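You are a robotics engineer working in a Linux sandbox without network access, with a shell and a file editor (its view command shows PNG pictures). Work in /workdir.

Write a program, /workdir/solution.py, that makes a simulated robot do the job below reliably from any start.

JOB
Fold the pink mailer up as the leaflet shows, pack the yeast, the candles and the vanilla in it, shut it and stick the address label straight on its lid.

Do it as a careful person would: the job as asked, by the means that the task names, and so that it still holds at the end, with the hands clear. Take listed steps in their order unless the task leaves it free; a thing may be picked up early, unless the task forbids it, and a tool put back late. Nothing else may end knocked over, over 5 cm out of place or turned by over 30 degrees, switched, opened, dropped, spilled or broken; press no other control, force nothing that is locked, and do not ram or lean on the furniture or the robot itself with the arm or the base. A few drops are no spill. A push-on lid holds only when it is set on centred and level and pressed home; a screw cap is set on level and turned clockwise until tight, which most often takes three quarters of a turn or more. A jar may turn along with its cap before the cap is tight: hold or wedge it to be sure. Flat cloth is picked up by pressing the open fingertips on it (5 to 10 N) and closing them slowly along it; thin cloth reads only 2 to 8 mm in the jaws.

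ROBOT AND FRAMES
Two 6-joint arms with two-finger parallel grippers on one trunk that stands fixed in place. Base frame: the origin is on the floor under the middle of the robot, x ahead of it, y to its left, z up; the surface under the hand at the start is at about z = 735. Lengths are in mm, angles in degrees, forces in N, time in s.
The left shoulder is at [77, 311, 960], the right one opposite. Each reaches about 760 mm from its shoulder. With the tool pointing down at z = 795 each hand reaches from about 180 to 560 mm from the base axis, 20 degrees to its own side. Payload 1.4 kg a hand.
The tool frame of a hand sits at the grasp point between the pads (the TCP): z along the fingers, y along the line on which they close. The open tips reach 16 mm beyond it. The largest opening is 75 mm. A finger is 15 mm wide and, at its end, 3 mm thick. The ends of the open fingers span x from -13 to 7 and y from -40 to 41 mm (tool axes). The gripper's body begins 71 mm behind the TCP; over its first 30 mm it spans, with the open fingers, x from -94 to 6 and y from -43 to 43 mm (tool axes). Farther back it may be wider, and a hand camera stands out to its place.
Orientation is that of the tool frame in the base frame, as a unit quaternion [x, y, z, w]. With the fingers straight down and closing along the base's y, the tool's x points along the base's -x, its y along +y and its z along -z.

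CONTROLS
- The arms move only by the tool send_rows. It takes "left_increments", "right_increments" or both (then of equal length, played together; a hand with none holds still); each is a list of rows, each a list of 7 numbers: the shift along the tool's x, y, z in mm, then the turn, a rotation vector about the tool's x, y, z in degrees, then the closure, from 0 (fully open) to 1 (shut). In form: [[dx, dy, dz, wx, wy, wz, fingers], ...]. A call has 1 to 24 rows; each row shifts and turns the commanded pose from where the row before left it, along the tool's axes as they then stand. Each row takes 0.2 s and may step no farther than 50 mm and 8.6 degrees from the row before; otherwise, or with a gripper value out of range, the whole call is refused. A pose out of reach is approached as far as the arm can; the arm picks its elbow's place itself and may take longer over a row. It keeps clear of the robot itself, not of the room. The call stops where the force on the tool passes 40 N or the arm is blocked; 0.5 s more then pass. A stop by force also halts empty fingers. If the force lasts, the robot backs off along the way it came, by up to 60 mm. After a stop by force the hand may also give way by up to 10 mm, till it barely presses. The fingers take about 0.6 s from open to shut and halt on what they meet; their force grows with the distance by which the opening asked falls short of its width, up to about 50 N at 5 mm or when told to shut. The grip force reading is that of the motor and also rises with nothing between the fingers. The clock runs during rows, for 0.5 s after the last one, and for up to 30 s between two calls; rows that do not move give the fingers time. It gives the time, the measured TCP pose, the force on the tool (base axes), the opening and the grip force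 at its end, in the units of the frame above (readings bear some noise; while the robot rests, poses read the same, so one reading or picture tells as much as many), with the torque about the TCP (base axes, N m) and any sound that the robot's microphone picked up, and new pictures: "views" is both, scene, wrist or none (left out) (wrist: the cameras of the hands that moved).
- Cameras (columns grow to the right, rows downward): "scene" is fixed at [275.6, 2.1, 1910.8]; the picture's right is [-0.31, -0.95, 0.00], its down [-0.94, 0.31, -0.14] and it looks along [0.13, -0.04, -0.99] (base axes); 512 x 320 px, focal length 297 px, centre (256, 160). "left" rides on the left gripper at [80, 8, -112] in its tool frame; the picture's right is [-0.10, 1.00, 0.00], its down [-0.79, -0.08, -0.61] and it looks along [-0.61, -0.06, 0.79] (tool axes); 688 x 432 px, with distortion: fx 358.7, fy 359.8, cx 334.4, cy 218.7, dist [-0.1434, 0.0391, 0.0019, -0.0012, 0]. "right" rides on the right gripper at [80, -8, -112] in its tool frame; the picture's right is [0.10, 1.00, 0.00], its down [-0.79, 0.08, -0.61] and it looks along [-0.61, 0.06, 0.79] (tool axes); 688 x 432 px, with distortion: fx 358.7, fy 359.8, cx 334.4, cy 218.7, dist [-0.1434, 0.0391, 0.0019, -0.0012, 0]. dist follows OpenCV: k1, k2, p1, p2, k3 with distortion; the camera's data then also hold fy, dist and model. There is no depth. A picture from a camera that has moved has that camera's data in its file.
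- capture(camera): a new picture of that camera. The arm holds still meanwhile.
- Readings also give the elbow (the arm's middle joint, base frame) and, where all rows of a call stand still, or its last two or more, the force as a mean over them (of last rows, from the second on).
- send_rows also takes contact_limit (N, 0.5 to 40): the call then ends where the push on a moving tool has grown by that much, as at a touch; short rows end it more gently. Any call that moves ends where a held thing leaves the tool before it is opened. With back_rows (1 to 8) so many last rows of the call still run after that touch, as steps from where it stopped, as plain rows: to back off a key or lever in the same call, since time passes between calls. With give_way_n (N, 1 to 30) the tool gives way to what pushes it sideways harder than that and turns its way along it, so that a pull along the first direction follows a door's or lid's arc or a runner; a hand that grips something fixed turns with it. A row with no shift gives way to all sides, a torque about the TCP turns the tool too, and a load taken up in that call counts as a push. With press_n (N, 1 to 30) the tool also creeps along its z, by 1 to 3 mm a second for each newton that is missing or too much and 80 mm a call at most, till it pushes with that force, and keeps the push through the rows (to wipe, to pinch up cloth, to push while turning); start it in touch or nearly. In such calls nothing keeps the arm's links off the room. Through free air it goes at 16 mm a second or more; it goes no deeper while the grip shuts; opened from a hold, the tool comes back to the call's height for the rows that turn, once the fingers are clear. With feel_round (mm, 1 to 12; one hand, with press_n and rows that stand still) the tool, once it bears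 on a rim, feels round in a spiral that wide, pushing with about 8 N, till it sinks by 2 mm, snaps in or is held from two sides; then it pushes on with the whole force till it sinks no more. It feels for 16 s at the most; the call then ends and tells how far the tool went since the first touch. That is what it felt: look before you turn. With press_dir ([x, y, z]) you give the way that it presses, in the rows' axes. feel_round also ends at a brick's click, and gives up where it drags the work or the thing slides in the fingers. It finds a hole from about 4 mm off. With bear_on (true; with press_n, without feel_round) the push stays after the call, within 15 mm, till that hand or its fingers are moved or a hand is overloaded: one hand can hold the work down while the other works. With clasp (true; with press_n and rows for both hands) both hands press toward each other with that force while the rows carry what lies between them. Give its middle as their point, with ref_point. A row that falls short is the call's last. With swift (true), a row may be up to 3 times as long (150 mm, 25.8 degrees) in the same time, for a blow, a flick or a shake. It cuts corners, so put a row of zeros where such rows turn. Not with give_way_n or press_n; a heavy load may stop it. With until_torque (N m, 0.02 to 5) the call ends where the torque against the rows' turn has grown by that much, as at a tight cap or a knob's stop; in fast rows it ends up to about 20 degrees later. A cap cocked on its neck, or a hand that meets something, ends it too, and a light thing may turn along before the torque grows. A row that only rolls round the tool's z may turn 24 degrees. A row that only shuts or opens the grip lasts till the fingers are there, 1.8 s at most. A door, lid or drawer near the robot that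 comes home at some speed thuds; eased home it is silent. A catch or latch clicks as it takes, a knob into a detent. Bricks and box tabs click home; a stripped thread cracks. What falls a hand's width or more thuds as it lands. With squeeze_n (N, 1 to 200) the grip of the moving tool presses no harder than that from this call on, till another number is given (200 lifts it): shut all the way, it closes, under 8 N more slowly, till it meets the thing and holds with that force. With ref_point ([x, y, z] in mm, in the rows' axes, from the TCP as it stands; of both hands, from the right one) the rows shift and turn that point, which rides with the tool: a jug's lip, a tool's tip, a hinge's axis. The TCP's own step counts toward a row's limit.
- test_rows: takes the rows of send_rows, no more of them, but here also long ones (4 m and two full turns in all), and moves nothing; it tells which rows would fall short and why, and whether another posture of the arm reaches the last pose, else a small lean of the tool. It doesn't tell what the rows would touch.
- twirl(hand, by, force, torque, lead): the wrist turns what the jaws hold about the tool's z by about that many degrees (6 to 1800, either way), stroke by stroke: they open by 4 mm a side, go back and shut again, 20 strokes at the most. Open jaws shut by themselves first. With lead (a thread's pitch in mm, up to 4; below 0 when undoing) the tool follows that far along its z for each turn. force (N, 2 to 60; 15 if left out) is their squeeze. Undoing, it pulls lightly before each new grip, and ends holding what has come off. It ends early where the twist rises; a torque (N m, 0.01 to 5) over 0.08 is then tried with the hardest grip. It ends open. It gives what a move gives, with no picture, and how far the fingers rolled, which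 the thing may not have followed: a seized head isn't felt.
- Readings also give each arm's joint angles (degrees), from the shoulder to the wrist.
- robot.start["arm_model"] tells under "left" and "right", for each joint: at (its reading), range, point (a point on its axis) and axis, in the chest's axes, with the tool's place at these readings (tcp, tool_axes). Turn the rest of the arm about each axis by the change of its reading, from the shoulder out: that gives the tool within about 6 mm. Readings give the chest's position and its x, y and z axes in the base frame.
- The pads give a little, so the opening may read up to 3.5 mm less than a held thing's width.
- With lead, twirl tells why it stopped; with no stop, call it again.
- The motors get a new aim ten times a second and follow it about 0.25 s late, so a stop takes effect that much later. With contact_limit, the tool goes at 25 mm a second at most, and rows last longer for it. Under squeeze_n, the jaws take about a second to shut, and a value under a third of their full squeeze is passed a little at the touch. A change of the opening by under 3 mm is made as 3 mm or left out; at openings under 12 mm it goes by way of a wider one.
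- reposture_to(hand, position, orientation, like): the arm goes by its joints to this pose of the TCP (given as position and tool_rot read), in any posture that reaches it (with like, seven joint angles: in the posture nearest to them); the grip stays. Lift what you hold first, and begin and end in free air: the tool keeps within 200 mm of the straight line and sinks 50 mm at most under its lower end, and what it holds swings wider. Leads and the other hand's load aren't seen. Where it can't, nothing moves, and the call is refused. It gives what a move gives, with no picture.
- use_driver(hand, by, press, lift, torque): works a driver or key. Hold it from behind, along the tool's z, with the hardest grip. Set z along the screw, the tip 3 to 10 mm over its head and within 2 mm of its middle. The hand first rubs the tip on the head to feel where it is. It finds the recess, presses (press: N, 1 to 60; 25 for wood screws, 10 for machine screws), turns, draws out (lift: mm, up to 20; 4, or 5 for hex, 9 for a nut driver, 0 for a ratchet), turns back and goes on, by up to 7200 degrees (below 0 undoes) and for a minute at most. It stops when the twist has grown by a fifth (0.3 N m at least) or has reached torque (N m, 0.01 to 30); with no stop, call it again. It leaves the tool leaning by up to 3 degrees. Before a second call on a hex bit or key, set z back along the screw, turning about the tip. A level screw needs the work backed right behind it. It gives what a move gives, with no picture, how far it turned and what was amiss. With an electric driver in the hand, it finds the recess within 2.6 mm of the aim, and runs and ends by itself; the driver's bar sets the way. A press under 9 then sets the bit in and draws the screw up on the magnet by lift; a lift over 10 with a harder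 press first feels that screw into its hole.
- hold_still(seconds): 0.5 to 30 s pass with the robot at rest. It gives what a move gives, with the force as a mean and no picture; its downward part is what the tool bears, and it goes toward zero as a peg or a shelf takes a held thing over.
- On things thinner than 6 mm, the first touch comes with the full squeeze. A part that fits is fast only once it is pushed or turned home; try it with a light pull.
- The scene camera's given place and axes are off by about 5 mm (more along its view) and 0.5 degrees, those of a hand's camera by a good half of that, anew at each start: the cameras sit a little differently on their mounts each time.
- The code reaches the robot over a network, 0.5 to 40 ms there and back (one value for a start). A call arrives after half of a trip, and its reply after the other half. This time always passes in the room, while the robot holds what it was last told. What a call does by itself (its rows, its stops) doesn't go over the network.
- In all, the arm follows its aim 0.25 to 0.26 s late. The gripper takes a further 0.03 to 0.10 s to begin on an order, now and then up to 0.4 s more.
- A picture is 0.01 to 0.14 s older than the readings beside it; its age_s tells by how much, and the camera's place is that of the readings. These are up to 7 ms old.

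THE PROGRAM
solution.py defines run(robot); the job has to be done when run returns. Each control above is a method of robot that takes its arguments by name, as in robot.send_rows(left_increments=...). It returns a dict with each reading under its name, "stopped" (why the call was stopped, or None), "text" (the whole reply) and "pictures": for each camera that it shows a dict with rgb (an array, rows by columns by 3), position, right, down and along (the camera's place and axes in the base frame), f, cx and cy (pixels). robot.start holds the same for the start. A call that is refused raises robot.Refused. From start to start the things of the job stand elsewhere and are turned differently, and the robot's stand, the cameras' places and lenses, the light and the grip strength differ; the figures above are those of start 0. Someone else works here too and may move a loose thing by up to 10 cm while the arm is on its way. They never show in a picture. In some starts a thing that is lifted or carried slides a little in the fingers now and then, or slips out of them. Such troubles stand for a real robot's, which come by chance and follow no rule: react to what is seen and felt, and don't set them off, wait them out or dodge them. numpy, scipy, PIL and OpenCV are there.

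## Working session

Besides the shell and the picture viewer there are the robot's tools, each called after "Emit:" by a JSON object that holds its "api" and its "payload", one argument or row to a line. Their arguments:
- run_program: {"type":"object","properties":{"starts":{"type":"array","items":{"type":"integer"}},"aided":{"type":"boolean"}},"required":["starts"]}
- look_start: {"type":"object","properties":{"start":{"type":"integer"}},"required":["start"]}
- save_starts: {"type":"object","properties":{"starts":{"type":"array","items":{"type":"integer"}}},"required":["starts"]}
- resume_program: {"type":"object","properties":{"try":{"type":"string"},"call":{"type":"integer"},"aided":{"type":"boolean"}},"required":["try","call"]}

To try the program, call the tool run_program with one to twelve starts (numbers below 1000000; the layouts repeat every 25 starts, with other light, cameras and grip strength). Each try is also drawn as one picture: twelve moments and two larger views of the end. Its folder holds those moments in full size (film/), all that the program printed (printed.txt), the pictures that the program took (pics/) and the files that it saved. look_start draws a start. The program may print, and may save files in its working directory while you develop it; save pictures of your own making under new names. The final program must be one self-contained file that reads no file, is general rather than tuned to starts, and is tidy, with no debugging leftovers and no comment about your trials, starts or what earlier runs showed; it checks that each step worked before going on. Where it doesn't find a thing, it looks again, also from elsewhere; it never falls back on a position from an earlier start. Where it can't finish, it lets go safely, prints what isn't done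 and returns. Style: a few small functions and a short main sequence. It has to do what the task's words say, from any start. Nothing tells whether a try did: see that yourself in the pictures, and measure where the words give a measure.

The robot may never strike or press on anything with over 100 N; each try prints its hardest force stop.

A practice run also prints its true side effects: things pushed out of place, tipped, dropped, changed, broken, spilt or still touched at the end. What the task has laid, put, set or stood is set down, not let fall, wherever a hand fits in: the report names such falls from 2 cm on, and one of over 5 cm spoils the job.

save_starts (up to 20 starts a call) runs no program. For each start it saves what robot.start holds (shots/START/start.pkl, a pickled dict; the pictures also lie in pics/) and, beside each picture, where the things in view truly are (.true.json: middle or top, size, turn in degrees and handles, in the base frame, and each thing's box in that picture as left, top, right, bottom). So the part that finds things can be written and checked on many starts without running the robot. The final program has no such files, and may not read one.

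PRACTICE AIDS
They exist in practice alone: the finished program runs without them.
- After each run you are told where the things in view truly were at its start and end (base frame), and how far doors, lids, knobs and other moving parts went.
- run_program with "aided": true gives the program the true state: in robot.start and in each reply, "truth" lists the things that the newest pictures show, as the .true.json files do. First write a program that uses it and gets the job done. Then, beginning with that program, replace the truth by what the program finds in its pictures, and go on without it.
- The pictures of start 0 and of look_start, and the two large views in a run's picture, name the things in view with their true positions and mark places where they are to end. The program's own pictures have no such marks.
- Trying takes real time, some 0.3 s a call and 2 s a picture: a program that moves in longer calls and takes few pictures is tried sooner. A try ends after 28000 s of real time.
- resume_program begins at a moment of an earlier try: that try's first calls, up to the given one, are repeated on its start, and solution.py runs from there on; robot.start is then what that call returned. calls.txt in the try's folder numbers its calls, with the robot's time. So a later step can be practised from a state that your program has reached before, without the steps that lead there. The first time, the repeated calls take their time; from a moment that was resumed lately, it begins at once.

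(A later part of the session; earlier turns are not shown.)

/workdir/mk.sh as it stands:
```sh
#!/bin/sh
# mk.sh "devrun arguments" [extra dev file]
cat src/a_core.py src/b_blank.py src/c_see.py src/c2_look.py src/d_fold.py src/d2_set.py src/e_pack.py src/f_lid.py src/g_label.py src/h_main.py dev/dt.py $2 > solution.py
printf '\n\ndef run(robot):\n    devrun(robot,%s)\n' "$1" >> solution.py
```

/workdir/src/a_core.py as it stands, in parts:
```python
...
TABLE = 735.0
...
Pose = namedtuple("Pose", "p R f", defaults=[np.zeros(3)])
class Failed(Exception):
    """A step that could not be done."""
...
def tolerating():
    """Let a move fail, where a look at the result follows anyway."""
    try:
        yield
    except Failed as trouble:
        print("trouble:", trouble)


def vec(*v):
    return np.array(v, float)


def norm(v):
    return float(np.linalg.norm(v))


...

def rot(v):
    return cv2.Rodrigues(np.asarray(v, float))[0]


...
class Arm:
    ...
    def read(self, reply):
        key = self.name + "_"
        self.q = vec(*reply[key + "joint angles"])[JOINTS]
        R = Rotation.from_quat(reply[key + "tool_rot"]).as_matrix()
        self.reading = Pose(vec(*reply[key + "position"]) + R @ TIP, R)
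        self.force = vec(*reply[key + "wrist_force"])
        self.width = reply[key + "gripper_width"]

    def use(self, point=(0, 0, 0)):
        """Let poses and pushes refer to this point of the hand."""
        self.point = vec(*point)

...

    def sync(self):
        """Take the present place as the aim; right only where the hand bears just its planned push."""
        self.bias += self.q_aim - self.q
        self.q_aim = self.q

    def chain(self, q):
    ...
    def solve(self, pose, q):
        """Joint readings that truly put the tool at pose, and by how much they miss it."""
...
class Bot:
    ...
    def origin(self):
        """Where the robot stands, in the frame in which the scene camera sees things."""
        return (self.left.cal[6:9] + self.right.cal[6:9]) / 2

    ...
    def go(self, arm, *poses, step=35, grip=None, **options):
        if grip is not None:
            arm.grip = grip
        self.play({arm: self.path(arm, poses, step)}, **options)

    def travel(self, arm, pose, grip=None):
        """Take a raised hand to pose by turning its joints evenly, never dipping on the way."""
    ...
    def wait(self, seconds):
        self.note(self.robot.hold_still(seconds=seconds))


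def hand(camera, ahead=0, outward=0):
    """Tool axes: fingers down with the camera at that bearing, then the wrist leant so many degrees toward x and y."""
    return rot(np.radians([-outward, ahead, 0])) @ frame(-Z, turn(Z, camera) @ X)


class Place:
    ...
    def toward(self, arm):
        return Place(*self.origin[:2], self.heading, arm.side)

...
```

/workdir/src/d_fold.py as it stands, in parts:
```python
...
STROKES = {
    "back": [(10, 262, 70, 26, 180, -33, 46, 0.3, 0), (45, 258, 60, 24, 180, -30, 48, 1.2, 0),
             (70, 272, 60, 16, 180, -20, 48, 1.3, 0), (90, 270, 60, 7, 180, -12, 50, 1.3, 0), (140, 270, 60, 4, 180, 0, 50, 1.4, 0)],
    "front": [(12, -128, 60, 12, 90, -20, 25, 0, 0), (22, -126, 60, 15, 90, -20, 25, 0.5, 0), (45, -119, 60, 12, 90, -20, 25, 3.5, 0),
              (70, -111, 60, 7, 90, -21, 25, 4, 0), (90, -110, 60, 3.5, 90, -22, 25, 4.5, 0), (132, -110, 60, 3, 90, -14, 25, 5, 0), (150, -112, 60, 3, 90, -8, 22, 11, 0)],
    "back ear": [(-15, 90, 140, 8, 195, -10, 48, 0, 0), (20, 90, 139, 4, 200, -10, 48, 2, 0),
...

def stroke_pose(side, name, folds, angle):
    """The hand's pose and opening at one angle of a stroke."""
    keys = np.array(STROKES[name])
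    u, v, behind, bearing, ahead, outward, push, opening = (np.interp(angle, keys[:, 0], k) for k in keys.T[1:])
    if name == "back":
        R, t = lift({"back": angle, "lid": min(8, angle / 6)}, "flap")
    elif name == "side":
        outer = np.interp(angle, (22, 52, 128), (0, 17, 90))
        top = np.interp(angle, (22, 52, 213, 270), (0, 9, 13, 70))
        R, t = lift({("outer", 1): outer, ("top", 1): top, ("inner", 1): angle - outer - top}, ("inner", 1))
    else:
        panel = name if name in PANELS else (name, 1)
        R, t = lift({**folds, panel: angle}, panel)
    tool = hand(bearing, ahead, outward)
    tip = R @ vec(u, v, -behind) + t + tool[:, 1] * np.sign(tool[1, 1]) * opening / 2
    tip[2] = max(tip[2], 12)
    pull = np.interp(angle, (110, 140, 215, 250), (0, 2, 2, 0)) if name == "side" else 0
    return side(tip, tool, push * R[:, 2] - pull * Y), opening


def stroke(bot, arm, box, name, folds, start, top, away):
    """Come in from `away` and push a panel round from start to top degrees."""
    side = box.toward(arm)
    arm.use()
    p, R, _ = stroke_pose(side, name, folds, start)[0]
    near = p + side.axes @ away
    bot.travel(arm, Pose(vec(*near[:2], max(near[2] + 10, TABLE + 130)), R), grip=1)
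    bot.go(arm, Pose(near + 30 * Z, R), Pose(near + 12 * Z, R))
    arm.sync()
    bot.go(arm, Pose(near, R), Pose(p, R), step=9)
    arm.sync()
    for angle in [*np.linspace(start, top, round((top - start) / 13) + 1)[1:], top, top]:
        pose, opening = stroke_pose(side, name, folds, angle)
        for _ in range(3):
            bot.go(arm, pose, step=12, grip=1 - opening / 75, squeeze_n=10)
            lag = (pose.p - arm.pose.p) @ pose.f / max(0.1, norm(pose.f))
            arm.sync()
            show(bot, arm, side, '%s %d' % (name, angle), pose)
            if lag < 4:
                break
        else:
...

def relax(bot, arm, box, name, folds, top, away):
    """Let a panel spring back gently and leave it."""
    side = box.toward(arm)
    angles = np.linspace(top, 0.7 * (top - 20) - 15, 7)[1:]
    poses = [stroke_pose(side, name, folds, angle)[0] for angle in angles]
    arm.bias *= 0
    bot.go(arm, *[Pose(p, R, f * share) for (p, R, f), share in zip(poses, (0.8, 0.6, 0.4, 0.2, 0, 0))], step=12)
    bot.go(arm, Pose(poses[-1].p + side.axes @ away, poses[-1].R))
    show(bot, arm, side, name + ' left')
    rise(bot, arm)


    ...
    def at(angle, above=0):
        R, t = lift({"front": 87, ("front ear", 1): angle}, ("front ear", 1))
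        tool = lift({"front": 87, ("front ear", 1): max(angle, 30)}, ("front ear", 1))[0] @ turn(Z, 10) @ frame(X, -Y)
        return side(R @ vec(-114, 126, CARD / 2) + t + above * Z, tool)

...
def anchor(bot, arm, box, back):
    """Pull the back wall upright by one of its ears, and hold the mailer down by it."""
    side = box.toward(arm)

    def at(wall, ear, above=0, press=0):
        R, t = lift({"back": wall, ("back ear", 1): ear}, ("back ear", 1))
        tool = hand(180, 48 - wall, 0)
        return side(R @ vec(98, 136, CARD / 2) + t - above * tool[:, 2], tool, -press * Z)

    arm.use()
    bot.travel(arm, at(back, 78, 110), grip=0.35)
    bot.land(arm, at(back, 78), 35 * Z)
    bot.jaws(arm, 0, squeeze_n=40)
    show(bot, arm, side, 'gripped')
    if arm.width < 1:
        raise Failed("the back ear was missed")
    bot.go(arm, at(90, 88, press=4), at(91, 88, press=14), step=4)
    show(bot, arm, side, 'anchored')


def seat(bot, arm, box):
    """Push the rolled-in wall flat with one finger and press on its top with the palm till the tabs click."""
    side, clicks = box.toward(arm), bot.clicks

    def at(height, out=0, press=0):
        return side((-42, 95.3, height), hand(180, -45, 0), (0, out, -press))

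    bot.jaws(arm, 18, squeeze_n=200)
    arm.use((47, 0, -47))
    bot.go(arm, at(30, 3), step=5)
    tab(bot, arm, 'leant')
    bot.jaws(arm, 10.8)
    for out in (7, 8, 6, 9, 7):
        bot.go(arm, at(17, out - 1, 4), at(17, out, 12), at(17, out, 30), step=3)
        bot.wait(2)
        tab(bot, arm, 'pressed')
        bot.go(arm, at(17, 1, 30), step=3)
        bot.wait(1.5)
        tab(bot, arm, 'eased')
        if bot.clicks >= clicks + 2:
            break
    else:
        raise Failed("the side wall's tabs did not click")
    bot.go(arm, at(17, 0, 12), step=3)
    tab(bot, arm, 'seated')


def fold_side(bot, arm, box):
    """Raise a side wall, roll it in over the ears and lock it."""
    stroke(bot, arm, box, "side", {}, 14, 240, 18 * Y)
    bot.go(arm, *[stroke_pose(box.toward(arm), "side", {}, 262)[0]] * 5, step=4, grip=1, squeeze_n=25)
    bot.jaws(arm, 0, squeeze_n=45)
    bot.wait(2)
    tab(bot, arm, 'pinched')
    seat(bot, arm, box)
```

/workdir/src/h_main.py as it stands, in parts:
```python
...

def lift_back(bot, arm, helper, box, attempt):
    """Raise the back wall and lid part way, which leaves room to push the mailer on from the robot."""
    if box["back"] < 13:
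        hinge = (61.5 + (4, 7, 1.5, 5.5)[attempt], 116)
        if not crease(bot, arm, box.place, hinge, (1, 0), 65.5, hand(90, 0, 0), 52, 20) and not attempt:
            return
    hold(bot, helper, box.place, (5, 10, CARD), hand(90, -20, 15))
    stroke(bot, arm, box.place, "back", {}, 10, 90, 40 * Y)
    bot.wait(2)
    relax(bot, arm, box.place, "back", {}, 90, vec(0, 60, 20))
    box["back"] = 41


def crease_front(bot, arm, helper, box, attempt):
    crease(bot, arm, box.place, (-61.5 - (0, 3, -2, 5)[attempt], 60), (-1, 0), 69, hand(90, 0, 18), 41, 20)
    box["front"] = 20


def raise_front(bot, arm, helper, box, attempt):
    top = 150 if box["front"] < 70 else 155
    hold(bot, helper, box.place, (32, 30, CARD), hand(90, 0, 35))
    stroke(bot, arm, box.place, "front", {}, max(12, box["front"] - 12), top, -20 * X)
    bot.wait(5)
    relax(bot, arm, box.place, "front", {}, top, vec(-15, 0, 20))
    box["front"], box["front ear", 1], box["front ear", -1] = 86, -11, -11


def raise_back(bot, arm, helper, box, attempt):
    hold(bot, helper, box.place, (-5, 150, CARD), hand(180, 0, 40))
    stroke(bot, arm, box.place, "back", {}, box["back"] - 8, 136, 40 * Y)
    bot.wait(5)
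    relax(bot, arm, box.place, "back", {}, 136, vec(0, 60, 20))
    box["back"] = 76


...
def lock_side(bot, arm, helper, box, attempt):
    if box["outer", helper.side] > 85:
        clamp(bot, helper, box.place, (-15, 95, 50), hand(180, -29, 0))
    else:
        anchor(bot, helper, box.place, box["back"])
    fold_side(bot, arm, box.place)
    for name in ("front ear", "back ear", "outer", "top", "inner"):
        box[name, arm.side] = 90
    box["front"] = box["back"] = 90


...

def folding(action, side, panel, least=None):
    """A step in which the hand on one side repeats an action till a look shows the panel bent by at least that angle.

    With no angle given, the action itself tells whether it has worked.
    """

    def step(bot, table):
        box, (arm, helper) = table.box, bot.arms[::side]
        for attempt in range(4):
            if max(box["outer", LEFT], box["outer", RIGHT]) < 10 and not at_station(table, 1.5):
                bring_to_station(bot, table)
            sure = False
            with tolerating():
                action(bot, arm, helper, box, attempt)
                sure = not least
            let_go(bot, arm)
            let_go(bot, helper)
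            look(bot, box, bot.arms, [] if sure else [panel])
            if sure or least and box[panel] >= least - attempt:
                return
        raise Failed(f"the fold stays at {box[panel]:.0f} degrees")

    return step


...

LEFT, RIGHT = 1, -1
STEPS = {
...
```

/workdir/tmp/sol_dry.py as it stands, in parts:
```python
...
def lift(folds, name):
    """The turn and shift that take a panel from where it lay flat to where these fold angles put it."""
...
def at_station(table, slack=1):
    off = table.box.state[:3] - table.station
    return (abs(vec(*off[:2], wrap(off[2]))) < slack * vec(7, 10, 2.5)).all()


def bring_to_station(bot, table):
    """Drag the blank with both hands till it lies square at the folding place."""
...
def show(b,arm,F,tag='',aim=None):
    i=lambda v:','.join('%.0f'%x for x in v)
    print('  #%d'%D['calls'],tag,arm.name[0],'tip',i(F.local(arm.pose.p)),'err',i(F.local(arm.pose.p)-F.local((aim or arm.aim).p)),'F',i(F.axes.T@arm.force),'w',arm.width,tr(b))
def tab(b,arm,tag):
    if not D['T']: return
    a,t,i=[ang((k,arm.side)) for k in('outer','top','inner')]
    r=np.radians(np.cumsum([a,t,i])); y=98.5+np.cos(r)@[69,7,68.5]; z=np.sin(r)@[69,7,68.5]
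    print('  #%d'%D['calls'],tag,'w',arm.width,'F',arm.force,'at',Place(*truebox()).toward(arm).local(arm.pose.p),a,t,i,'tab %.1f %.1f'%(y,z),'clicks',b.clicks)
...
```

```bash
cd /workdir; cat src/d2_set.py src/e_pack.py src/f_lid.py src/g_label.py
```

```text
class Table:
    """What lies on the table, and the place at which the mailer is folded."""

    def __init__(self):
        self.box = Mailer()
        self.cartons = {"yeast": Block("yellow", 75, 50, 0, 20), "candles": Block("blue", 85, 42, 0, 18), "vanilla": Block("green", 66, 46, 0, 18)}
        self.label, self.feeder = Block("white", 85, 60, 75, 75), Block(None, 118, 120, 0, 75)
        self.edge, self.station = 0.0, np.zeros(3)

    def gap(self, thing, state):
        """How near a thing in this state would come to the others."""
        others = [other.footprint(other.state) for other in (self.box, self.feeder, *self.cartons.values()) if other is not thing]
        return cdist(thing.footprint(state), np.vstack(others)).min()


def front_edge(view):
    """The x at which the bright table top begins."""
    light, bare = (view.from_above(image, vec(100, -550, TABLE), 4, 240)[0][:, :80] for image in (view.light, view.free * (view.tints["pink"] < 0)))
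    return 108 + 4 * ((light[:, 4:] - light[:, :-4]) * bare[:, 4:] * bare[:, :-4]).sum(0).argmax()


def spot(view, thing, near, reach, headings):
    """Whether a small thing shows within reach of near; if so its state is set."""
    before = thing.state
    if view and search(view, thing, near, reach, headings) + refine(thing, [view], reaches=(5, 3, 3)) > 1.05:
        return True
    thing.state = before
    return False


def find(bot, table, thing):
    """Look for a carton or the label: with the scene camera, then with that of the hand on its side."""
    arm, y, headings = (bot.right, -450, range(-70, 71, 10)) if thing is table.label else (bot.left, 220, range(-90, 90, 10))
    withdraw(bot, arm)
    if spot(see(bot), thing, vec(table.edge + 290, y), 280, headings):
        return
    for y in (400, 200, 560, 0):
        target = vec(table.edge + 250, arm.side * y, TABLE)
        if spot(see_from(bot, arm, target, hand(180, -15, 0), (400, 360)), thing, target[:2], 230, headings):
            return
    raise Failed(f"nothing {thing.colour} is to be seen")


def survey(bot, table):
    """Find everything, and choose a place for the folding that is clear of the feeder."""
    for arm in bot.arms:
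        withdraw(bot, arm)
    view = see(bot)
    table.edge = front_edge(view)
    search(view, table.box, vec(420, -50), 330, range(-180, 180, 6))
    look(bot, table.box)
    calibrate(bot, table.box)
    for thing in (*table.cartons.values(), table.label):
        find(bot, table, thing)
    table.feeder.state = np.r_[table.label.place.world(40 * X)[:2], table.label.state[2]]
    x = np.clip(bot.origin[0] + 372, table.edge + 72, table.edge + 160)
    table.station = vec(x, np.clip(table.feeder.footprint(table.feeder.state)[:, 1].max() + 350, *(bot.origin[1] + vec(-42, 25))), 0)


def route(bot, table):
    """States through which the blank gets to its station, keeping clear of other things, the table's back and the trunk."""
    box, start, shares = table.box, table.box.state[:3], np.linspace(0, 1, 13)[:, None]
    short = wrap(-start[2])

    def gaps(state):
        xs = box.footprint(state)[:, 0]
        return table.gap(box, state), table.edge + 495 - xs.max(), xs.min() - 130, xs.mean() - table.edge, state[0] - bot.origin[0] - 315

    def cost(path):
        return (np.maximum(wanted - [*map(gaps, path)], 0) ** 2).sum() + 3 * abs(np.diff(path, axis=0)).sum()

    wanted = np.minimum(30, gaps(table.station))
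    return min((start + shares * np.r_[table.station[:2] - start[:2], swing] + np.sin(np.pi * shares) * bend
                for swing in (short, short - math.copysign(360, short)) for bend in corners((0, -50, 50), (0, -50, 50), (0,))), key=cost)


def slide(bot, arms, path):
    """Move hands that press on a thing so that it goes along path, then ease their sideways push."""
    spots = {arm: Place(*path[0]).local(arm.pose.p) for arm in arms}
    ways = {arm: np.zeros(3) for arm in arms}
    for i in range(1, len(path) + 4):
        targets, state = {}, path[min(i, len(path) - 1)]
        for arm in arms:
            p, R, f = arm.aim
            to = np.r_[Place(*state).world(spots[arm])[:2], p[2]]
            if i < len(path):
                ways[arm] = (to - p) / max(8, norm(to - p))
            targets[arm] = Pose(to, R, f[2] * (Z - 0.4 * ways[arm]))
        if i >= len(path) and all(norm(targets[arm].p - arm.pose.p) < 3 for arm in arms):
            break
        rows = max(len(between(arm.aim, targets[arm], 12, 6)) for arm in arms)
        bot.play({arm: between(arm.aim, targets[arm], 12, 6, rows) for arm in arms})
        for arm in arms:
            arm.sync()
        show(bot, arms[-1], Place(0, 0, 0), 'slide', targets[arms[-1]])
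    for arm in arms:
        arm.bias *= 0
    bot.play({arm: [Pose(*arm.aim[:2], arm.push * Z)] * 2 for arm in arms})


def drag(bot, table, thing, spots, path, force):
    """Press on these spots of a thing, each with its own hand, and slide it along path as far as that goes."""

    def works(arm, pose):
        camera = table.feeder.place.local(pose.p + pose.R @ CAMERA)
        return arm.reaches(pose) + 5 * (camera[2] > 105 or abs(camera[:2]).max() > 100)

    with tolerating():
        for arm, spot in spots.items():
            arm.use()
            side, points = Place(0, 0, 0, arm.side), [Place(*state).world(spot + up * Z) for state in path for up in (0, 55)]
            postures = [hand(*posture) for posture in ((90, 0, 35), (90, 0, 12), (120, 0, 15), (150, -10, 15), (150, -35, 25), (110, -30, 40))]
            R = max(postures, key=lambda R: sum(works(arm, Pose(p, side(Z, R).R)) for p in points))
            hold(bot, arm, side, side.local(points[0]), R, force, height=55)
        slide(bot, list(spots), path)
        thing.state[:3] = path[-1]
    for arm in spots:
        rise(bot, arm, 90)
        withdraw(bot, arm)


def at_station(table, slack=1):
    off = table.box.state[:3] - table.station
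    return (abs(vec(*off[:2], wrap(off[2]))) < slack * vec(7, 10, 2.5)).all()


def bring_to_station(bot, table):
    """Drag the blank with both hands till it lies square at the folding place."""
    box = table.box
    for attempt in range(10):
        look(bot, box)
        if at_station(table, 1 + attempt / 10):
            box.state[2] = wrap(box.state[2])
            return
        path = route(bot, table)
        path = path[abs(path[:, 2] - path[0, 2]) < 52]
        span = norm(path[-1, :2] - path[0, :2]) + 2 * abs(path[-1, 2] - path[0, 2])
        path = path[np.unique(np.linspace(0, len(path) - 1, int(span / 30) + 2).round().astype(int))]
        across = turn(Z, -(path[0, 2] + path[-1, 2]) / 2) @ Y * vec(108, 135, 0)
        drag(bot, table, box, {arm: arm.side * across + CARD * Z for arm in bot.arms}, path, 8)
    raise Failed("the blank could not be brought to the folding place")


LEANS = (35, 20, 5, -10)  # of the hand on a carton; only with the first does it clear the upright lid


def grasp(place, lean):
    """The hand's pose on a carton that lies at place."""
    return place((-5 * lean / 35, 0, 7), hand(180, -lean, 0))


def can_come_at(arm, place, lean):
    p, R, _ = grasp(place, lean)
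    return all(arm.reaches(Pose(p + offset, R)) for offset in (0 * Z, 50 * Z, -85 * R[:, 2]))


def way_to_take(arm, carton):
    """The greatest lean with which the hand can come at the carton; its heading is turned to suit."""
    for lean in LEANS:
        for heading in wrap(carton.state[2], 180) + vec(0, 180):
            if can_come_at(arm, Place(*carton.state[:2], heading), lean):
                carton.state[2] = heading
                return lean


def take(bot, arm, carton, lean):
    """Look at a carton from close by, grip it gently across its width and lift it; gives whether that worked."""
    before = carton.state
    postures = [grasp(carton.place, other).R for other in sorted(LEANS, key=lambda other: abs(other - lean))]
    views = (see_from(bot, arm, carton.place.world(10 * Z), R, (260, 235)) for R in postures + [hand(180, -29, 0), DOWN])
    view = next(filter(None, views), None)
    if not spot(view, carton, before[:2], 30, before[2] + np.arange(-20, 21, 10)):
        return False
    cart(bot, carton, 'seen')
    pose = grasp(carton.place, lean)
    arm.grip = 1 - (carton.width + 18) / 75
    bot.land(arm, pose, 32 * Z)
    bot.jaws(arm, 0, rows=6, squeeze_n=8)
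    bot.go(arm, Pose(pose.p + 12 * Z, pose.R), step=6)
    cart(bot, carton, 'lifted')
    if holds(arm, carton):
        bot.go(arm, Pose(pose.p + 36 * Z, pose.R), step=12)
    return holds(arm, carton)


def holds(arm, carton):
    return abs(arm.width + 1 - carton.width) < 5


def put(bot, arm, carton, pose, back):
    """Set the carton down, coming from pose + back, and leave the same way; gives whether it was still in the hand."""
    for away in (back, 10 * unit(back)):
        bot.go(arm, Pose(pose.p + away, pose.R), step=20)
        arm.sync()
    bot.go(arm, pose, step=4)
    held = holds(arm, carton)
    bot.jaws(arm, carton.width + 6, squeeze_n=200)
    bot.go(arm, Pose(pose.p + 20 * unit(back), pose.R), step=8)
    bot.go(arm, Pose(pose.p + back, pose.R))
    cart(bot, carton, 'put')
    return held


def relook(bot, table, carton):
    """Leave a carton that was missed or lost, and find it anew."""
    bot.jaws(bot.left, carton.width + 12, squeeze_n=200)
    rise(bot, bot.left, 130)
    find(bot, table, carton)


def draw_nearer(bot, table, carton):
    """Slide a carton that is too far off to be gripped toward the left hand's side, by a fingertip on its top."""
    toward = vec(*unit(vec(400, 280) - carton.state[:2]), 0)
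    paths = [carton.state + np.outer((0, 25, 50, 75), turn(Z, off) @ toward) for off in (0, 25, -25, 50, -50)]
    path = max(paths, key=lambda path: min(20, *(table.gap(carton, state) for state in path[1:])))
    drag(bot, table, carton, {bot.left: carton.top * Z}, path, 5)
    find(bot, table, carton)


def free_spot(arm, table, carton, lean):
    """Where beside the folding place a hand with this lean can put a carton, to take it next with as much lean as may be."""
    spots = corners(table.edge + np.arange(65, 430, 10), table.station[1] + vec(325, 350, 375, 400), (0,))
    spots = [state for state in sorted(spots, key=lambda state: state[0] + 3 * state[1]) if table.gap(carton, state) > 24]
    for next_lean in LEANS[:max(1, LEANS.index(lean))]:
        for state in spots:
            if can_come_at(arm, Place(*state - 15 * X), next_lean) and can_come_at(arm, Place(*state), lean):
                return state
    raise Failed(f"there is no room to move the {carton.colour} carton aside")


def set_aside(bot, table, carton):
    """See to it that a carton lies beside the folding place, in a way that lets the fully leaning hand take it."""
    arm = bot.left
    for _ in range(8):
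        lean = way_to_take(arm, carton)
        if lean == LEANS[0] and carton.footprint(carton.state)[:, 1].min() > table.station[1] + 290:
            return
        if lean is None:
            draw_nearer(bot, table, carton)
            continue
        goal = free_spot(arm, table, carton, lean)
        print('move', carton.colour, carton.state, lean, goal)
        pose = grasp(Place(*goal), lean)
        with tolerating():
            if take(bot, arm, carton, lean):
                bot.travel(arm, Pose(pose.p + 36 * Z, pose.R))
                if holds(arm, carton) and put(bot, arm, carton, pose, 36 * Z):
                    carton.state = goal
                    rise(bot, arm, 100)
                    continue
        relook(bot, table, carton)
    raise Failed(f"the {carton.colour} carton could not be moved aside")


def clear_station(bot, table):
    for carton in sorted(table.cartons.values(), key=lambda carton: -carton.state[1]):
        set_aside(bot, table, carton)
    withdraw(bot, bot.left)


def bring_in(bot, arm, box, carton, y, tilt):
    """Set the held carton down in the box at y, the hand leaning away from the side wall by tilt; gives whether it got there."""
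    lean, edge = turn(X, tilt), np.sign(tilt) * carton.width / 2 * Y
    pose = box(vec(3, y, CARD) - edge + lean @ (edge + 7 * Z), lean @ hand(180, -35, 0))
    back = 100 * box.axes @ lean @ Z
    low, high = (box((3, 215, z), hand(180, -35, 0)) for z in (45, 110))
    with tolerating():
        bot.travel(arm, low)
        if not holds(arm, carton):
            return False
        bot.go(arm, high, Pose(pose.p + back, pose.R), step=25)
        arrived = holds(arm, carton) and put(bot, arm, carton, pose, back)
        bot.go(arm, high)
        return arrived
    if holds(arm, carton):
        rise(bot, arm, 110)
        bot.go(arm, high, low, step=25)
        home = grasp(carton.place, 35)
        bot.travel(arm, Pose(home.p + 36 * Z, home.R))
        put(bot, arm, carton, home, 36 * Z)
    return False


def stow(bot, table, carton, y, tilt):
    arm, box = bot.left, table.box
    for _ in range(5):
        if way_to_take(arm, carton) != LEANS[0]:
            set_aside(bot, table, carton)
        with tolerating():
            if take(bot, arm, carton, 35) and bring_in(bot, arm, box.place, carton, y, tilt):
                return
        relook(bot, table, carton)
        look(bot, box)
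        if (abs(box.place.local(carton.place.origin))[:2] < (55, 88)).all():
            return
    raise Failed(f"the {carton.colour} carton could not be put into the box")


def pack(bot, table):
    for name, y, tilt in (("yeast", 50, 23), ("candles", -54, -23), ("vanilla", -4, 0)):
        stow(bot, table, table.cartons[name], y, tilt)
    rise(bot, bot.left)
    look(bot, table.box, bot.arms)


UPRIGHT = {"back": 90}


def bend_flap(bot, arm, box):
    """Grip the tuck flap by its corner and turn it forward while the lid leans back."""
    side = box.toward(arm)

    def at(flap, lid, out=0, pull=0):
        R, t = lift({**UPRIGHT, "lid": lid, "flap": flap}, "flap")
        along = turn(Z, 245) @ X
        return side(R @ (vec(286, 58, CARD / 2) - out * along) + t, R @ frame(along, -X), pull * turn(Y, -lid) @ X)

    arm.use()
    bot.travel(arm, at(0, 0, 70), grip=0.2)
    bot.land(arm, at(0, 0), at(0, 0, 25).p - at(0, 0).p)
    bot.jaws(arm, 0, rows=6, squeeze_n=25)
    show(bot, arm, side, 'gripped')
    for flap in (30, 60, 90, 110, 122):
        bot.follow(arm, at(flap, -0.36 * flap, pull=3))
        show(bot, arm, side, 'flap %d' % flap)
    bot.wait(3)
    arm.bias *= 0
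    bot.go(arm, at(96, -24), step=8)
    bot.jaws(arm, 30, squeeze_n=200)
    bot.go(arm, at(96, -24, 60), step=15)
    show(bot, arm, side, 'flap left')
    bot.go(arm, Pose(arm.aim.p + 90 * side.axes[:, 1], arm.aim.R))
    rise(bot, arm)


def fold_wing(bot, arm, box):
    """Push a wing round with one finger, then squeeze it toward the lid."""
    side = box.toward(arm)
    folds = {**UPRIGHT, "lid": -9}
    lid, t = lift(folds, "lid")

    def at(angle, opening, push=0, out=0):
        R, t = lift({**folds, ("wing", 1): angle}, ("wing", 1))
        tool = hand(258, np.interp(angle, (0, 110), (-8, 5)), 44)
        across = tool[:, 1] * np.sign(tool[0, 1])
        return side(R @ vec(178, 130 + out, -3) + t + across * opening / 2, tool, push * R[:, 2])

    arm.use()
    bot.travel(arm, at(-22, 62, out=60), grip=1 - 62 / 75)
    arm.sync()
    for angle, push in ((-22, 0), (0, 1), (25, 3), (50, 3), (75, 3), (95, 3), (115, 3), (135, 3)):
        bot.follow(arm, at(angle, 62, push))
        show(bot, arm, side, 'wing %d' % angle, at(angle, 62, push))
    shut = side(lid @ vec(178, 40, 8) + t, hand(261, 6, 44))
    arm.bias *= 0.5
    bot.go(arm, shut, step=5, grip=1 - 15 / 75, squeeze_n=25)
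    bot.wait(3)
    show(bot, arm, side, 'pinched')
    arm.bias *= 0
    bot.go(arm, at(110, 62), step=8, grip=1 - 62 / 75, squeeze_n=200)
    bot.go(arm, Pose(arm.aim.p + side.axes @ vec(0, 90, 20), arm.aim.R), step=15)
    show(bot, arm, side, 'wing left')
    rise(bot, arm)


def shut_lid(bot, arm, box):
    """Straddle the lid's front edge, so that one finger tucks the flap in while the other brings the lid down."""
    side = box.toward(arm)

    def move(lid, tip, finger, opening, push):
        tool = turn(Y, np.interp(lid, (-8, 20, 64, 72, 90), (-4, 0, -28, -12, -8))) @ hand(90, 0, np.interp(lid, (0, 64), (45, 36)))
        across = tool[:, 1] * np.sign(tool[0, 1])
        if opening is None:
            R, t = lift({**UPRIGHT, "lid": lid}, "lid")
            opening = (t - tip) @ R[:, 2] / (across @ R[:, 2])
        return side(tip - finger * across * opening / 2, tool, push), 1 - opening / 75

    def on_flap(lid, flap, opening=None):
        R, t = lift({**UPRIGHT, "lid": lid, "flap": flap}, "flap")
        push = (flap - 60) / 14 * R[:, 2] if opening else vec(np.interp(lid, (-2, 10, 45), (0, -1.5, 0)), 0, np.interp(lid, (20, 64), (-4, -2.5)))
        return move(lid, R @ vec(288, 25, 0) + t, -1, opening, push)

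    def on_lid(lid, opening, push):
        R, t = lift({**UPRIGHT, "lid": lid}, "lid")
        return move(lid, R @ vec(208, 25, 0) + t, 1, opening, push * R[:, 2])

    def follow(*steps):
        for pose, grip in steps:
            bot.go(arm, pose, step=6, grip=grip, squeeze_n=15)
            show(bot, arm, side, 'w %.0f' % (75 - 75 * grip), pose)
            arm.sync()

    arm.use((4, 0, 0))
    (p, R, _), grip = on_flap(-8, 60, 62)
    bot.travel(arm, Pose(p + side.axes @ vec(0, 110, 25), R), grip)
    bot.go(arm, Pose(p + 25 * Z, R))
    arm.sync()
    follow(on_flap(-8, 60, 62), on_flap(-6, 88, 62), on_flap(-4, 108, 56))
    follow(*[on_flap(lid, np.interp(lid, (22, 55), (110, 120))) for lid in (-2, 10, 22, 34, 45, 55, 64)])
    follow(on_lid(70, 62, 3), on_lid(78, 75, 4), on_lid(86, 75, 5))
    for push in (8, 16):
        bot.go(arm, on_lid(92, 75, push)[0], step=4)
        show(bot, arm, side, 'push %d' % push)
    bot.wait(5)
    rise(bot, arm)
    show(bot, arm, side, 'left')


DABBING = hand(170, -5, 35)


def swing_box(bot, arm, box, angle):
    """Push the shut box round by one corner, to where the label hand can meet it square."""
    side, R, end = box.toward(arm), hand(90, -30, 25), 4.2 * angle - 71
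    arm.use()
    bot.travel(arm, side((-90, 82, 130), R), grip=1)
    bot.go(arm, side((-90, 82, 40), R))
    bot.go(arm, side((end, 82, 40), R), step=9)
    bot.go(arm, side((end - 20, 82, 50), R))
    rise(bot, arm)


def pinch_axes(arm, label):
    """The hand's axes at the label: fingers along it, or as little askew as the arm needs."""
    choices = [turn(Z, skew) @ hand(90, -45, 0) for skew in (0, 8, 16, 24, -8, -16)]
    return max(choices, key=lambda R: min(14, *(arm.room(label((-55, 0, z), R)) for z in (75, 130))))


def peeled(place, R, length, height):
    """The hand's pose when that much of the label hangs free between the fingertips and a surface."""
    return place((-28 + 0.29 * length, 0, height + 0.71 * length), R)


def take_label(bot, arm, label, R):
    """Pinch the label's free end and peel it off the feeder."""
    arm.use()
    bot.travel(arm, label((-55, 0, 130), R), grip=1 - 30 / 75)
    bot.go(arm, label((-55, 0, 75), R))
    arm.sync()
    bot.follow(arm, *[peeled(label, R, 0, 75)] * 2)
    lab(bot, arm, label, 'at')
    bot.jaws(arm, 0, rows=6, squeeze_n=30)
    lab(bot, arm, label, 'shut')
    bot.go(arm, peeled(label, R, 50, 75), step=5)
    lab(bot, arm, label, 'peel')
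    bot.go(arm, peeled(label, R, 110, 75), step=5)
    lab(bot, arm, label, 'peeled')


def stick_label(bot, arm, helper, spot, R):
    """Lay the label on the lid from its far end, have the helper pin it there, and draw the fingers off it."""
    bot.travel(arm, peeled(spot, R, 105, 72))
    arm.sync()
    lab(bot, arm, spot, 'over')
    bot.follow(arm, peeled(spot, R, 82, 72))
    bot.go(arm, peeled(spot, R, 18, 72), step=5)
    lab(bot, arm, spot, 'laid')
    helper.use()
    bot.travel(helper, spot((28, 0, 150), DABBING), grip=1)
    bot.land(helper, spot((28, 0, 90), DABBING))
    bot.go(helper, spot((28, 0, 72), DABBING), spot((28, 0, 72), DABBING, -8 * Z), step=5)
    lab(bot, helper, spot, 'pinned')
    bot.jaws(arm, 20, squeeze_n=200)
    p, R, _ = arm.aim
    bot.go(arm, Pose(p + spot.axes @ vec(-50, 0, 15), R), step=5)
    rise(bot, arm)
    lab(bot, arm, spot, 'off')


def dab(bot, arm, spot):
    """Press the label down along its length with closed fingers."""
    R = DABBING
    arm.bias *= 0
    for x in (36, 18, 7, -4, -15, -26, -37):
        top = vec(x, 0, 72)
        bot.go(arm, Pose(arm.pose.p + 8 * Z, arm.aim.R), spot(top + 8 * Z, R), spot(top, R), spot(top, R, -9 * Z), step=5)
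    rise(bot, arm)
    lab(bot, arm, spot, 'dabbed')
```

```bash
cd /workdir; cat dev/dry2.py dev/lk.py tmp/lk1.py; grep -h "^cal " runs/079_*/log.txt | cut -c1-120 | head -8; nproc
```

```text
"""whole-sequence dry run without vision: python3 dev/dry2.py LAYOUT.. (env DX,DY,DH shift the box at each look)"""
import sys,pickle,os,json,numpy as np
W='/workdir/tmp/dry/'+sys.argv[1]; os.makedirs(W,exist_ok=True); os.chdir(W)
geo={}; exec(open('/workdir/dev/geo.py').read(),geo)
KNOWN=[('raise the front wall','hands'),('stick on the label','feeder'),('raise the front wall','r keepout'),('crease the front wall','r keepout')]*('ALL' not in os.environ)
def one(s):
    open('log.txt','w').close()
    G={}; exec(compile(open('/workdir/tmp/sol_dry.py').read(),'solution.py','exec'),G); D=G['D']; vec=G['vec']
    st=pickle.load(open('/workdir/shots/%d/start.pkl'%s,'rb')); st.pop('truth',None); T={}
    for c in ['scene','right','left']:
        for t in json.load(open(f'/workdir/shots/{s}/pics/000_{c}.true.json'))['things']: T[t['name']]=t
    arms=[G['Arm'](n,st) for n in('left','right')]; v0=G['View'](st['pictures']['scene'],arms); warn={}
    def flag(k,v):
        f=sys._getframe(); names=[]
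        while f: names.append(f.f_code.co_name); f=f.f_back
        who=[n for n in names if n not in('flag','send','play','go','travel','send_rows','land','follow','jaws','<listcomp>','<dictcomp>','check','command','see_from','<lambda>')][0]
        k=(D['step'],who,k); warn[k]=min(v,warn.get(k,1e9))
    class Fake:
        t=0; start=st
        def step(s,dt):
            s.t+=dt; b=D['bot']; r=dict(time_s=s.t,stopped=None,text='heard: click' if D['step'].startswith('lock') and np.linalg.norm(b.left.push+b.right.push)>29 else '',pictures={})
            for a in b.arms:
                q=a.q_aim; p,R=a.chain(q)[:2]; k=a.name+'_'
                r.update({k+'joint angles':list(np.insert(q,2,0)),k+'tool_rot':G['Rotation'].from_matrix(R).as_quat(),k+'position':p-R@G['TIP'],k+'wrist_force':[0,0,0],k+'gripper_width':round(max(2.5,75*(1-a.grip)),1)})
            return r
        def send_rows(s,**k): return s.step(.5+.2*len(k.get('left_increments') or k['right_increments']))
        def hold_still(s,seconds): return s.step(seconds)
    pics=[0]
    def see(b,arm=None): pics[0]+=1; return v0
    def search(view,th,*a):
        if not th.state.any(): t=T[G['NAMES'].get(th.colour,'pink mailer')]; th.state=np.r_[*t['centre'][:2],G['wrap'](t['yaw']+90),th.state[3:]]
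        return 1
    def look(b,box,arms=(),loose=()):
        for a in arms:
            if not G['lookout'](b,a,box): flag('no lookout '+a.name,0)
        pics[0]+=1
        if D['step'] in('crease the left wall','crease the front wall') and not D.get(D['step']): D[D['step']]=1; box.state[:3]=D['table'].station+[float(os.environ.get(k,0)) for k in('DX','DY','DH')]
        return box.place
    G.update(see=see,search=search,look=look,refine=lambda *a,**k:1,adjust=lambda a,v,b:(G['print']('views',len(v)),1)[1],holds=lambda *a:True)
    cmd=G['Arm'].steer; last={}
    def command(a,*args):
        out=cmd(a,*args); q=a.q_aim; m=np.minimum(q-a.limits[:,0],a.limits[:,1]-q)
        if m.min()<5: flag('%s J%d'%(a.name[0],m.argmin()),m.min())
        w=round(75*(1-a.grip)/5)*5; P=geo['handpts'](G['Pose'](out.p+out.R@G['TIP'],out.R),w,a.side); near=P[abs(P[:,1])<300,0]
        if len(near) and near.min()<162: flag(a.name[0]+' keepout',near.min())
        p,R,_=a.true_pose(q); P=np.vstack([geo['handpts'](G['Pose'](p,R),w,a.side),geo['armpts'](a,q)]); last[a.side]=P[::3]; tb=D['table']
        if len(last)==2:
            d=G['cdist'](*last.values()).min()
            if d<20: flag('hands',d)
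        if tb.feeder.state.any():
            L=tb.feeder.place.local(P); d=np.linalg.norm(np.maximum(abs(L-[0,0,37.5])-[59,60,37.5],0),axis=1).min()
            if d<10: flag('feeder',d)
            if d<10 and 'V' in os.environ: print(D['step'],'tip',tb.box.place.local(p).round(),'pt',tb.box.place.local(P[np.linalg.norm(np.maximum(abs(L-[0,0,37.5])-[59,60,37.5],0),axis=1).argmin()]).round(),'feeder',tb.feeder.state,d)
        d=(tb.edge+495+(P[:,2]-735)*.55-P[:,0]).min()
        if tb.edge and d<20: flag('leaflet',d)
        if 'travel' in [sys._getframe(i).f_code.co_name for i in(1,2)] or 'let_go' in [sys._getframe(i).f_code.co_name for i in range(4,9)] and p[2]>735+100:
            if tb.box.state.any():
                L=tb.box.place.local(P); F=dict(zip(G['FOLDS'],tb.box.state[3:]))
                if (abs(L[:,1])<280).any():
                    d={n:geo['pdist'](L,F,n).min() for n in G['PANELS']}; n=min(d,key=d.get)
                    if d[n]<14: flag('%s %s'%(a.name[0],n),d[n])
        return out
    G['Arm'].steer=command; G['_print']=lambda *a,**k:print(*a,**k) if k else None
    f=Fake(); G['run'](f); log=open('log.txt').read().split('\n')
    print('##',s,'t=%.0f calls %d pics %d'%(f.t,D['calls'],pics[0]),*[l for l in log if l.startswith(('edge','FAILED','trouble'))],'views',*[l[6:] for l in log if l.startswith('views')])
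    print('  ','; '.join('%s/%s %s %.0f'%(*k,v) for k,v in warn.items() if (k[0],k[2]) not in KNOWN),flush=True)
for s in sys.argv[1:]: one(int(s))
exec(open('/workdir/dev/off.py').read())
ABBR=dict(zip(FOLDS,'F B lid flap eLF eLB wL Lo Lt Li eRF eRB wR Ro Rt Ri'.split()))
def load(run,n):
    import glob
    d=glob.glob('/workdir/runs/%s'%run)[0]; st=pickle.load(open(d+'/start.pkl','rb'))
    seen,before,true,step=pickle.load(open(d+'/look%02d.pkl'%n,'rb'))[:4]; views=[]
    for p,states,name in seen:
        arms=[Arm(k,st) for k in('left','right')]
        for a,s in zip(arms,states): a.__dict__.update({k:Pose(*v) if isinstance(v,tuple) else v for k,v in s.items()})
        p=dict(p); p['rgb']=cv2.imdecode(p['rgb'],1); v=View(p,arms,dict(left=arms[0],right=arms[1]).get(name))
        v.rgb=cv2.undistort(p['rgb'],v.lens,vec(*p.get('dist',[0]*5))); v.name=name; views.append(v)
    return views,before,true,step
def draw(views,*states,name='tmp/a.png',mask=False):
    I=[]; box=Mailer()
    for v in views:
        im=v.rgb[...,::-1].copy() if not mask else cv2.cvtColor(np.uint8(v.evidence('pink')*127+128),cv2.COLOR_GRAY2BGR); k=688/im.shape[1]; im=cv2.resize(im,(688,432))
        for s,c in zip(states,[(0,200,0),(255,0,0),(0,0,255)]):
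            for o in box.outlines(v,s): cv2.polylines(im,[np.int32(np.clip((o+.5)*k-.5,-3e3,3e3)*16)],True,c,1,cv2.LINE_AA,4)
        I.append(im)
    if len(I)%2: I.append(I[0]*0)
    cv2.imwrite('/workdir/'+name,np.vstack([np.hstack(I[i:i+2]) for i in range(0,len(I),2)]))
def diff(s,true):
    d=wrap(s-true); return '%s '%d[:3]+' '.join('%s=%.0f%s'%(ABBR[n],t,'(%+.0f)'%e if abs(e)>2.5 else '') for n,t,e in zip(FOLDS,true[3:],d[3:]) if abs(e)>2.5)
exec(open('/workdir/dev/lk.py').read())
import builtins
for run,n,loose in (('078_start1',13,['front']),('078_start1',17,[('front ear',1)]),('078_start8',12,['back']),('078_start16',12,['back']),('078_start1',11,['back']),('078_start20',8,[('inner',1)]),('078_start5',18,[])):
    V,b,t,s=load(run,n); box=Mailer(); box.state=b.copy(); it=iter(V)
    lookout=lambda *a:next(it); see=lambda *a:V[-1]; t0=time.time()
    try: look(None,box,V[:-1],loose)
    except Failed as e: print(e)
    print(run,n,diff(box.state,t),'%.1fs'%(time.time()-t0))
cal left 9 0.88 [ 0.1 -1.8  2.   2.3 -0.6  1.4  7.9  9.6 -2.3  0.  -1.2  1.3 -0.2  0.1 -0.1]
cal right 11 0.89 [ -0.6  -1.5   1.7  -2.3  -0.3  -0.3 -15.7   7.6   4.1  -5.5  -0.2   9.4  -0.    0.1   0. ]
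cal left 10 0.85 [-0.3 -1.2  1.1  2.8 -0.9  1.   4.6  7.8 -0.5  0.  -1.3  1.3 -0.3  0.1 -0.1]
cal right 11 0.87 [ -0.7  -1.2   1.6  -2.3  -0.3  -0.3 -15.3   7.2   4.3  -5.1  -0.2   9.   -0.    0.1  -0. ]
cal left 8 0.89 [ 0.3 -0.8 -0.6  0.5  2.1  0.9 21.3 -3.5 -2.6  0.2  1.9  3.3 -0.2 -0.1 -0.1]
cal right 11 0.90 [-0.1 -1.6  0.8 -1.2  0.2 -2.5 22.1  0.1  0.1 -3.4 -0.7 -0.1 -0.1  0.2 -0.2]
cal left 10 0.88 [ 0.3 -1.1  0.5 -0.2  2.   1.1 23.  -1.8  0.3  0.3  2.1  2.9 -0.1 -0.  -0.1]
cal right 10 0.88 [-0.1 -1.   0.8 -1.6  0.1 -2.6 21.3  0.8  2.5 -3.2 -0.5 -0.5 -0.   0.2 -0.2]
2
```

```bash
cd /workdir; cp -r src src_079; python3 - <<'E'
import re
def sub(f,a,b,n=1):
    s=open(f).read(); assert s.count(a)>=1,(f,a); open(f,'w').write(s.replace(a,b) if n==0 else s.replace(a,b,n))
f='src/a_core.py'
sub(f,'''    def sync(self):
        """Take the present place as the aim; right only where the hand bears just its planned push."""
        self.bias += self.q_aim - self.q
        self.q_aim = self.q
''','''    def sync(self, *held):
        """Make up from now on for the hand's present miss, except along the directions in which it is held."""
        p, R, points, axes = self.chain(self.q)
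        J = np.hstack([np.cross(axes, p + R @ self.point - points), axes]).T
        miss = J @ (self.q_aim - self.q)
        miss = np.linalg.solve(J, np.r_[without(miss[:3], held), miss[3:]])
        self.bias += miss
        self.q_aim = self.q_aim - miss
''')
sub(f,'''def rot(v):''','''def without(v, directions):
    return v - sum(d * (v @ d) for d in directions)


def rot(v):''')
f='src/d_fold.py'
sub(f,'''    "front": [(12, -128, 60, 12, 90, -20, 25, 0, 0), (22, -126, 60, 15, 90, -20, 25, 0.5, 0), (45, -119, 60, 12, 90, -20, 25, 3.5, 0),
              (70, -111, 60, 7, 90, -21, 25, 4, 0), (90, -110, 60, 3.5, 90, -22, 25, 4.5, 0), (132, -110, 60, 3, 90, -14, 25, 5, 0), (150, -112, 60, 3, 90, -8, 22, 11, 0)],''',
'''    "front": [(12, -130, 60, 10, 90, -20, 25, 0, 0), (22, -127, 60, 13, 90, -20, 25, 0.5, 0), (45, -124, 60, 9.5, 90, -20, 25, 3.5, 0),
              (62, -121, 60, 7, 90, -21, 25, 4, 0), (76, -114, 60, 5, 90, -21, 25, 4, 0), (90, -110, 60, 3.5, 90, -22, 25, 4.5, 0),
              (132, -110, 60, 3, 90, -14, 25, 5, 0), (150, -112, 60, 3, 90, -8, 22, 11, 0)],''')
s=open(f).read()
a=s.index('def stroke_pose'); b=s.index('def relax')
s=s[:a]+'''def stroke_pose(side, name, folds, angle):
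    """The hand's pose and opening at one angle of a stroke, and the directions in which the card then holds the hand."""
    keys = np.array(STROKES[name])
    u, v, behind, bearing, ahead, outward, push, opening = (np.interp(angle, keys[:, 0], k) for k in keys.T[1:])
    tool, pull, held = hand(bearing, ahead, outward), 0, [Y]
    if name == "back":
        R, t = lift({"back": angle, "lid": min(8, angle / 6)}, "flap")
    elif name == "front":
        R, t = lift({name: angle}, name)
    elif name == "back ear":
        R, t = lift({**folds, (name, 1): angle}, (name, 1))
        held = []
    else:
        top = np.interp(angle, (22, 52, 213, 270), (0, 9, 13, 70))
        outer = np.clip(angle - top - max(26, folds.get("inner", 0) + 5), 0, 90)
        R, t = lift({("outer", 1): outer, ("top", 1): top, ("inner", 1): angle - outer - top}, ("inner", 1))
        rolling = angle > 178  # from here on the second finger keeps the outer wall upright
        pull = np.interp(angle, (110, 140, 170, 182, 213, 240, 262), (0, 2, 2, 3.5, 6.2, 6, 1)) * (Y + 0.5 * rolling * Z)
        held = [X, Y][:1 + rolling]
    tip = R @ vec(u, v, -behind) + t + tool[:, 1] * np.sign(tool[1, 1]) * opening / 2
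    tip[2] = max(tip[2], 11)
    return side(tip, tool, push * R[:, 2] - pull), opening, [side.axes @ d for d in held]


def stroke(bot, arm, box, name, folds, start, top, away):
    """Come in from `away` and push a panel round from start to top degrees."""
    side = box.toward(arm)
    arm.use()
    p, R, _ = stroke_pose(side, name, folds, start)[0]
    near = p + side.axes @ away
    bot.travel(arm, Pose(vec(*near[:2], max(near[2] + 30, TABLE + 130)), R), grip=1)
    bot.go(arm, Pose(near + 30 * Z, R), Pose(near + 12 * Z, R))
    arm.sync()
    bot.go(arm, Pose(near, R), Pose(p, R), step=9)
    arm.sync()
    unloaded = arm.bias.copy()
    for angle in [*np.linspace(start, top, round((top - start) / 13) + 1)[1:], top, top]:
        pose, opening, held = stroke_pose(side, name, folds, angle)
        if len(held) > 1 and unloaded is not None:
            arm.bias, unloaded = unloaded, None
        for _ in range(4):
            bot.go(arm, pose, step=12, grip=1 - opening / 75, squeeze_n=10)
            push = without(pose.f, held)
            lag = (pose.p - arm.pose.p) @ push / max(0.1, norm(push))
            show(bot, arm, side, '%s %d' % (name, angle), pose)
            arm.sync(*held)
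            if lag < 4.5:
                break
        else:
            raise Failed(f"the {name} panel did not give way")


'''+s[b:]
open(f,'w').write(s)
sub(f,"bot.go(arm, at(90, 88, press=4), at(91, 88, press=14), step=4)","bot.go(arm, at(85, 88, press=4), at(85.5, 88, press=11), step=4)")
sub(f,'''    arm.use((47, 0, -47))
''','''    arm.use((47, 0, -47))
    arm.bias *= 0
''')
sub(f,'''        bot.go(arm, at(17, out - 1, 4), at(17, out, 12), at(17, out, 30), step=3)
        bot.wait(2)
        tab(bot, arm, 'pressed')
        bot.go(arm, at(17, 1, 30), step=3)
        bot.wait(1.5)
''','''        with tolerating():
            bot.go(arm, at(17, out - 1, 4), at(17, out, 12), at(17, out, 29), step=3)
            bot.wait(2)
            tab(bot, arm, 'pressed')
            bot.go(arm, at(17, 1, 29), step=3)
            bot.wait(1.5)
''')
sub(f,'''def fold_side(bot, arm, box):
    """Raise a side wall, roll it in over the ears and lock it."""
    stroke(bot, arm, box, "side", {}, 14, 240, 18 * Y)
''','''def fold_side(bot, arm, box, outer, top, inner):
    """Raise a side wall whose three folds stand at these angles, roll it in over the ears and lock it."""
    start, away = (14, 18 * Y) if outer < 8 and inner < 35 else (outer + top + inner - 15, vec(0, 12, 12))
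    stroke(bot, arm, box, "side", {"inner": inner}, start, 240, away)
''')
f='src/h_main.py'
sub(f,"    fold_side(bot, arm, box.place)\n","""    folds = [box[name, arm.side] for name in ("outer", "top", "inner")]
    box["outer", arm.side], box["top", arm.side], box["inner", arm.side] = 40, 5, 55
    fold_side(bot, arm, box.place, *folds)
""")
sub(f,'''def folding(action, side, panel, least=None):''','''def folding(action, side, panel, least=None, also=()):''')
sub(f,'''        box, (arm, helper) = table.box, bot.arms[::side]
        for attempt in range(4):
            if max(box["outer", LEFT], box["outer", RIGHT]) < 10 and not at_station(table, 1.5):
                bring_to_station(bot, table)
''','''        box = table.box
        for attempt in range(4):
            if max(box["outer", LEFT], box["outer", RIGHT]) < 10 and not at_station(table, 1.5):
                bring_to_station(bot, table)
            arm, helper = bot.arms[::side or (LEFT if box.state[1] > bot.origin[1] else RIGHT)]
''')
sub(f,"[] if sure else [panel])","[] if sure else [panel, *also])")
sub(f,"LEFT, RIGHT = 1, -1","LEFT, RIGHT, NEARER = 1, -1, 0")
for n in('lift_back','crease_front','raise_front','raise_back','shut'): sub(f,'folding(%s, RIGHT'%n,'folding(%s, NEARER'%n)
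for n in('LEFT','RIGHT'): sub(f,'("outer", %s))'%n,'("outer", %s), also=[("inner", %s)])'%(n,n))
f='dev/dry2.py'
sub(f,"adjust=lambda a,v,b:(G['print']('views',len(v)),1)[1]","adjust=adj")
sub(f,"    G.update(see=see","""    def adj(a,v,b):
        G['print']('views',len(v))
        if 'CAL' in os.environ:
            import glob
            logs=sorted(glob.glob('/workdir/runs/07[89]_*/log.txt')); L=open(logs[(s*7+int(os.environ['CAL']))%len(logs)]).read().split('\\n')
            a.cal=np.array([l for l in L if l.startswith('cal '+a.name)][-1].split('[')[1].strip(']').split(),float)
        return 1
    G.update(see=see""")
E
sh mk.sh ""; cp solution.py tmp/sol_dry.py; (CAL=0 python3 dev/dry2.py 21 3 16 5 > tmp/d1.txt 2>&1 & CAL=1 DY=10 DX=-8 python3 dev/dry2.py 1 21 8 9 > tmp/d2.txt 2>&1; wait); cat tmp/d1.txt tmp/d2.txt | cut -c1-600
```

```text
## 21 t=1152 calls 706 pics 126 edge 308 station [380.   14.7   0. ] views 10 11 10 11
   raise the front wall/stroke l keepout 136; lock the left wall/seat l keepout 161
## 3 t=1133 calls 690 pics 123 edge 196 station [356.   11.5   0. ] views 10 10 10 10
   raise the front wall/stroke l keepout 150; pack the cartons/<genexpr> l keepout 142
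## 16 t=1148 calls 707 pics 125 edge 248 station [375.6  -1.3   0. ] views 10 11 10 10
   
## 5 t=1147 calls 703 pics 125 edge 248 station [394.  -39.5   0. ] views 10 10 10 11
   
## 1 t=1150 calls 706 pics 126 edge 300 station [372.  -26.7   0. ] views 10 11 10 11
   
## 21 t=1146 calls 706 pics 126 edge 308 station [380.   14.7   0. ] views 10 11 10 11
   raise the front wall/stroke l keepout 135; lock the left wall/seat l keepout 161; pack the cartons/<genexpr> l ('wing', 1) 1
## 8 t=1163 calls 719 pics 124 edge 248 station [384.4 -15.4   0. ] views 8 11 10 10
   
## 9 t=1140 calls 699 pics 121 edge 252 station [370.2 -40.8   0. ] views 7 10 10 10
   
```

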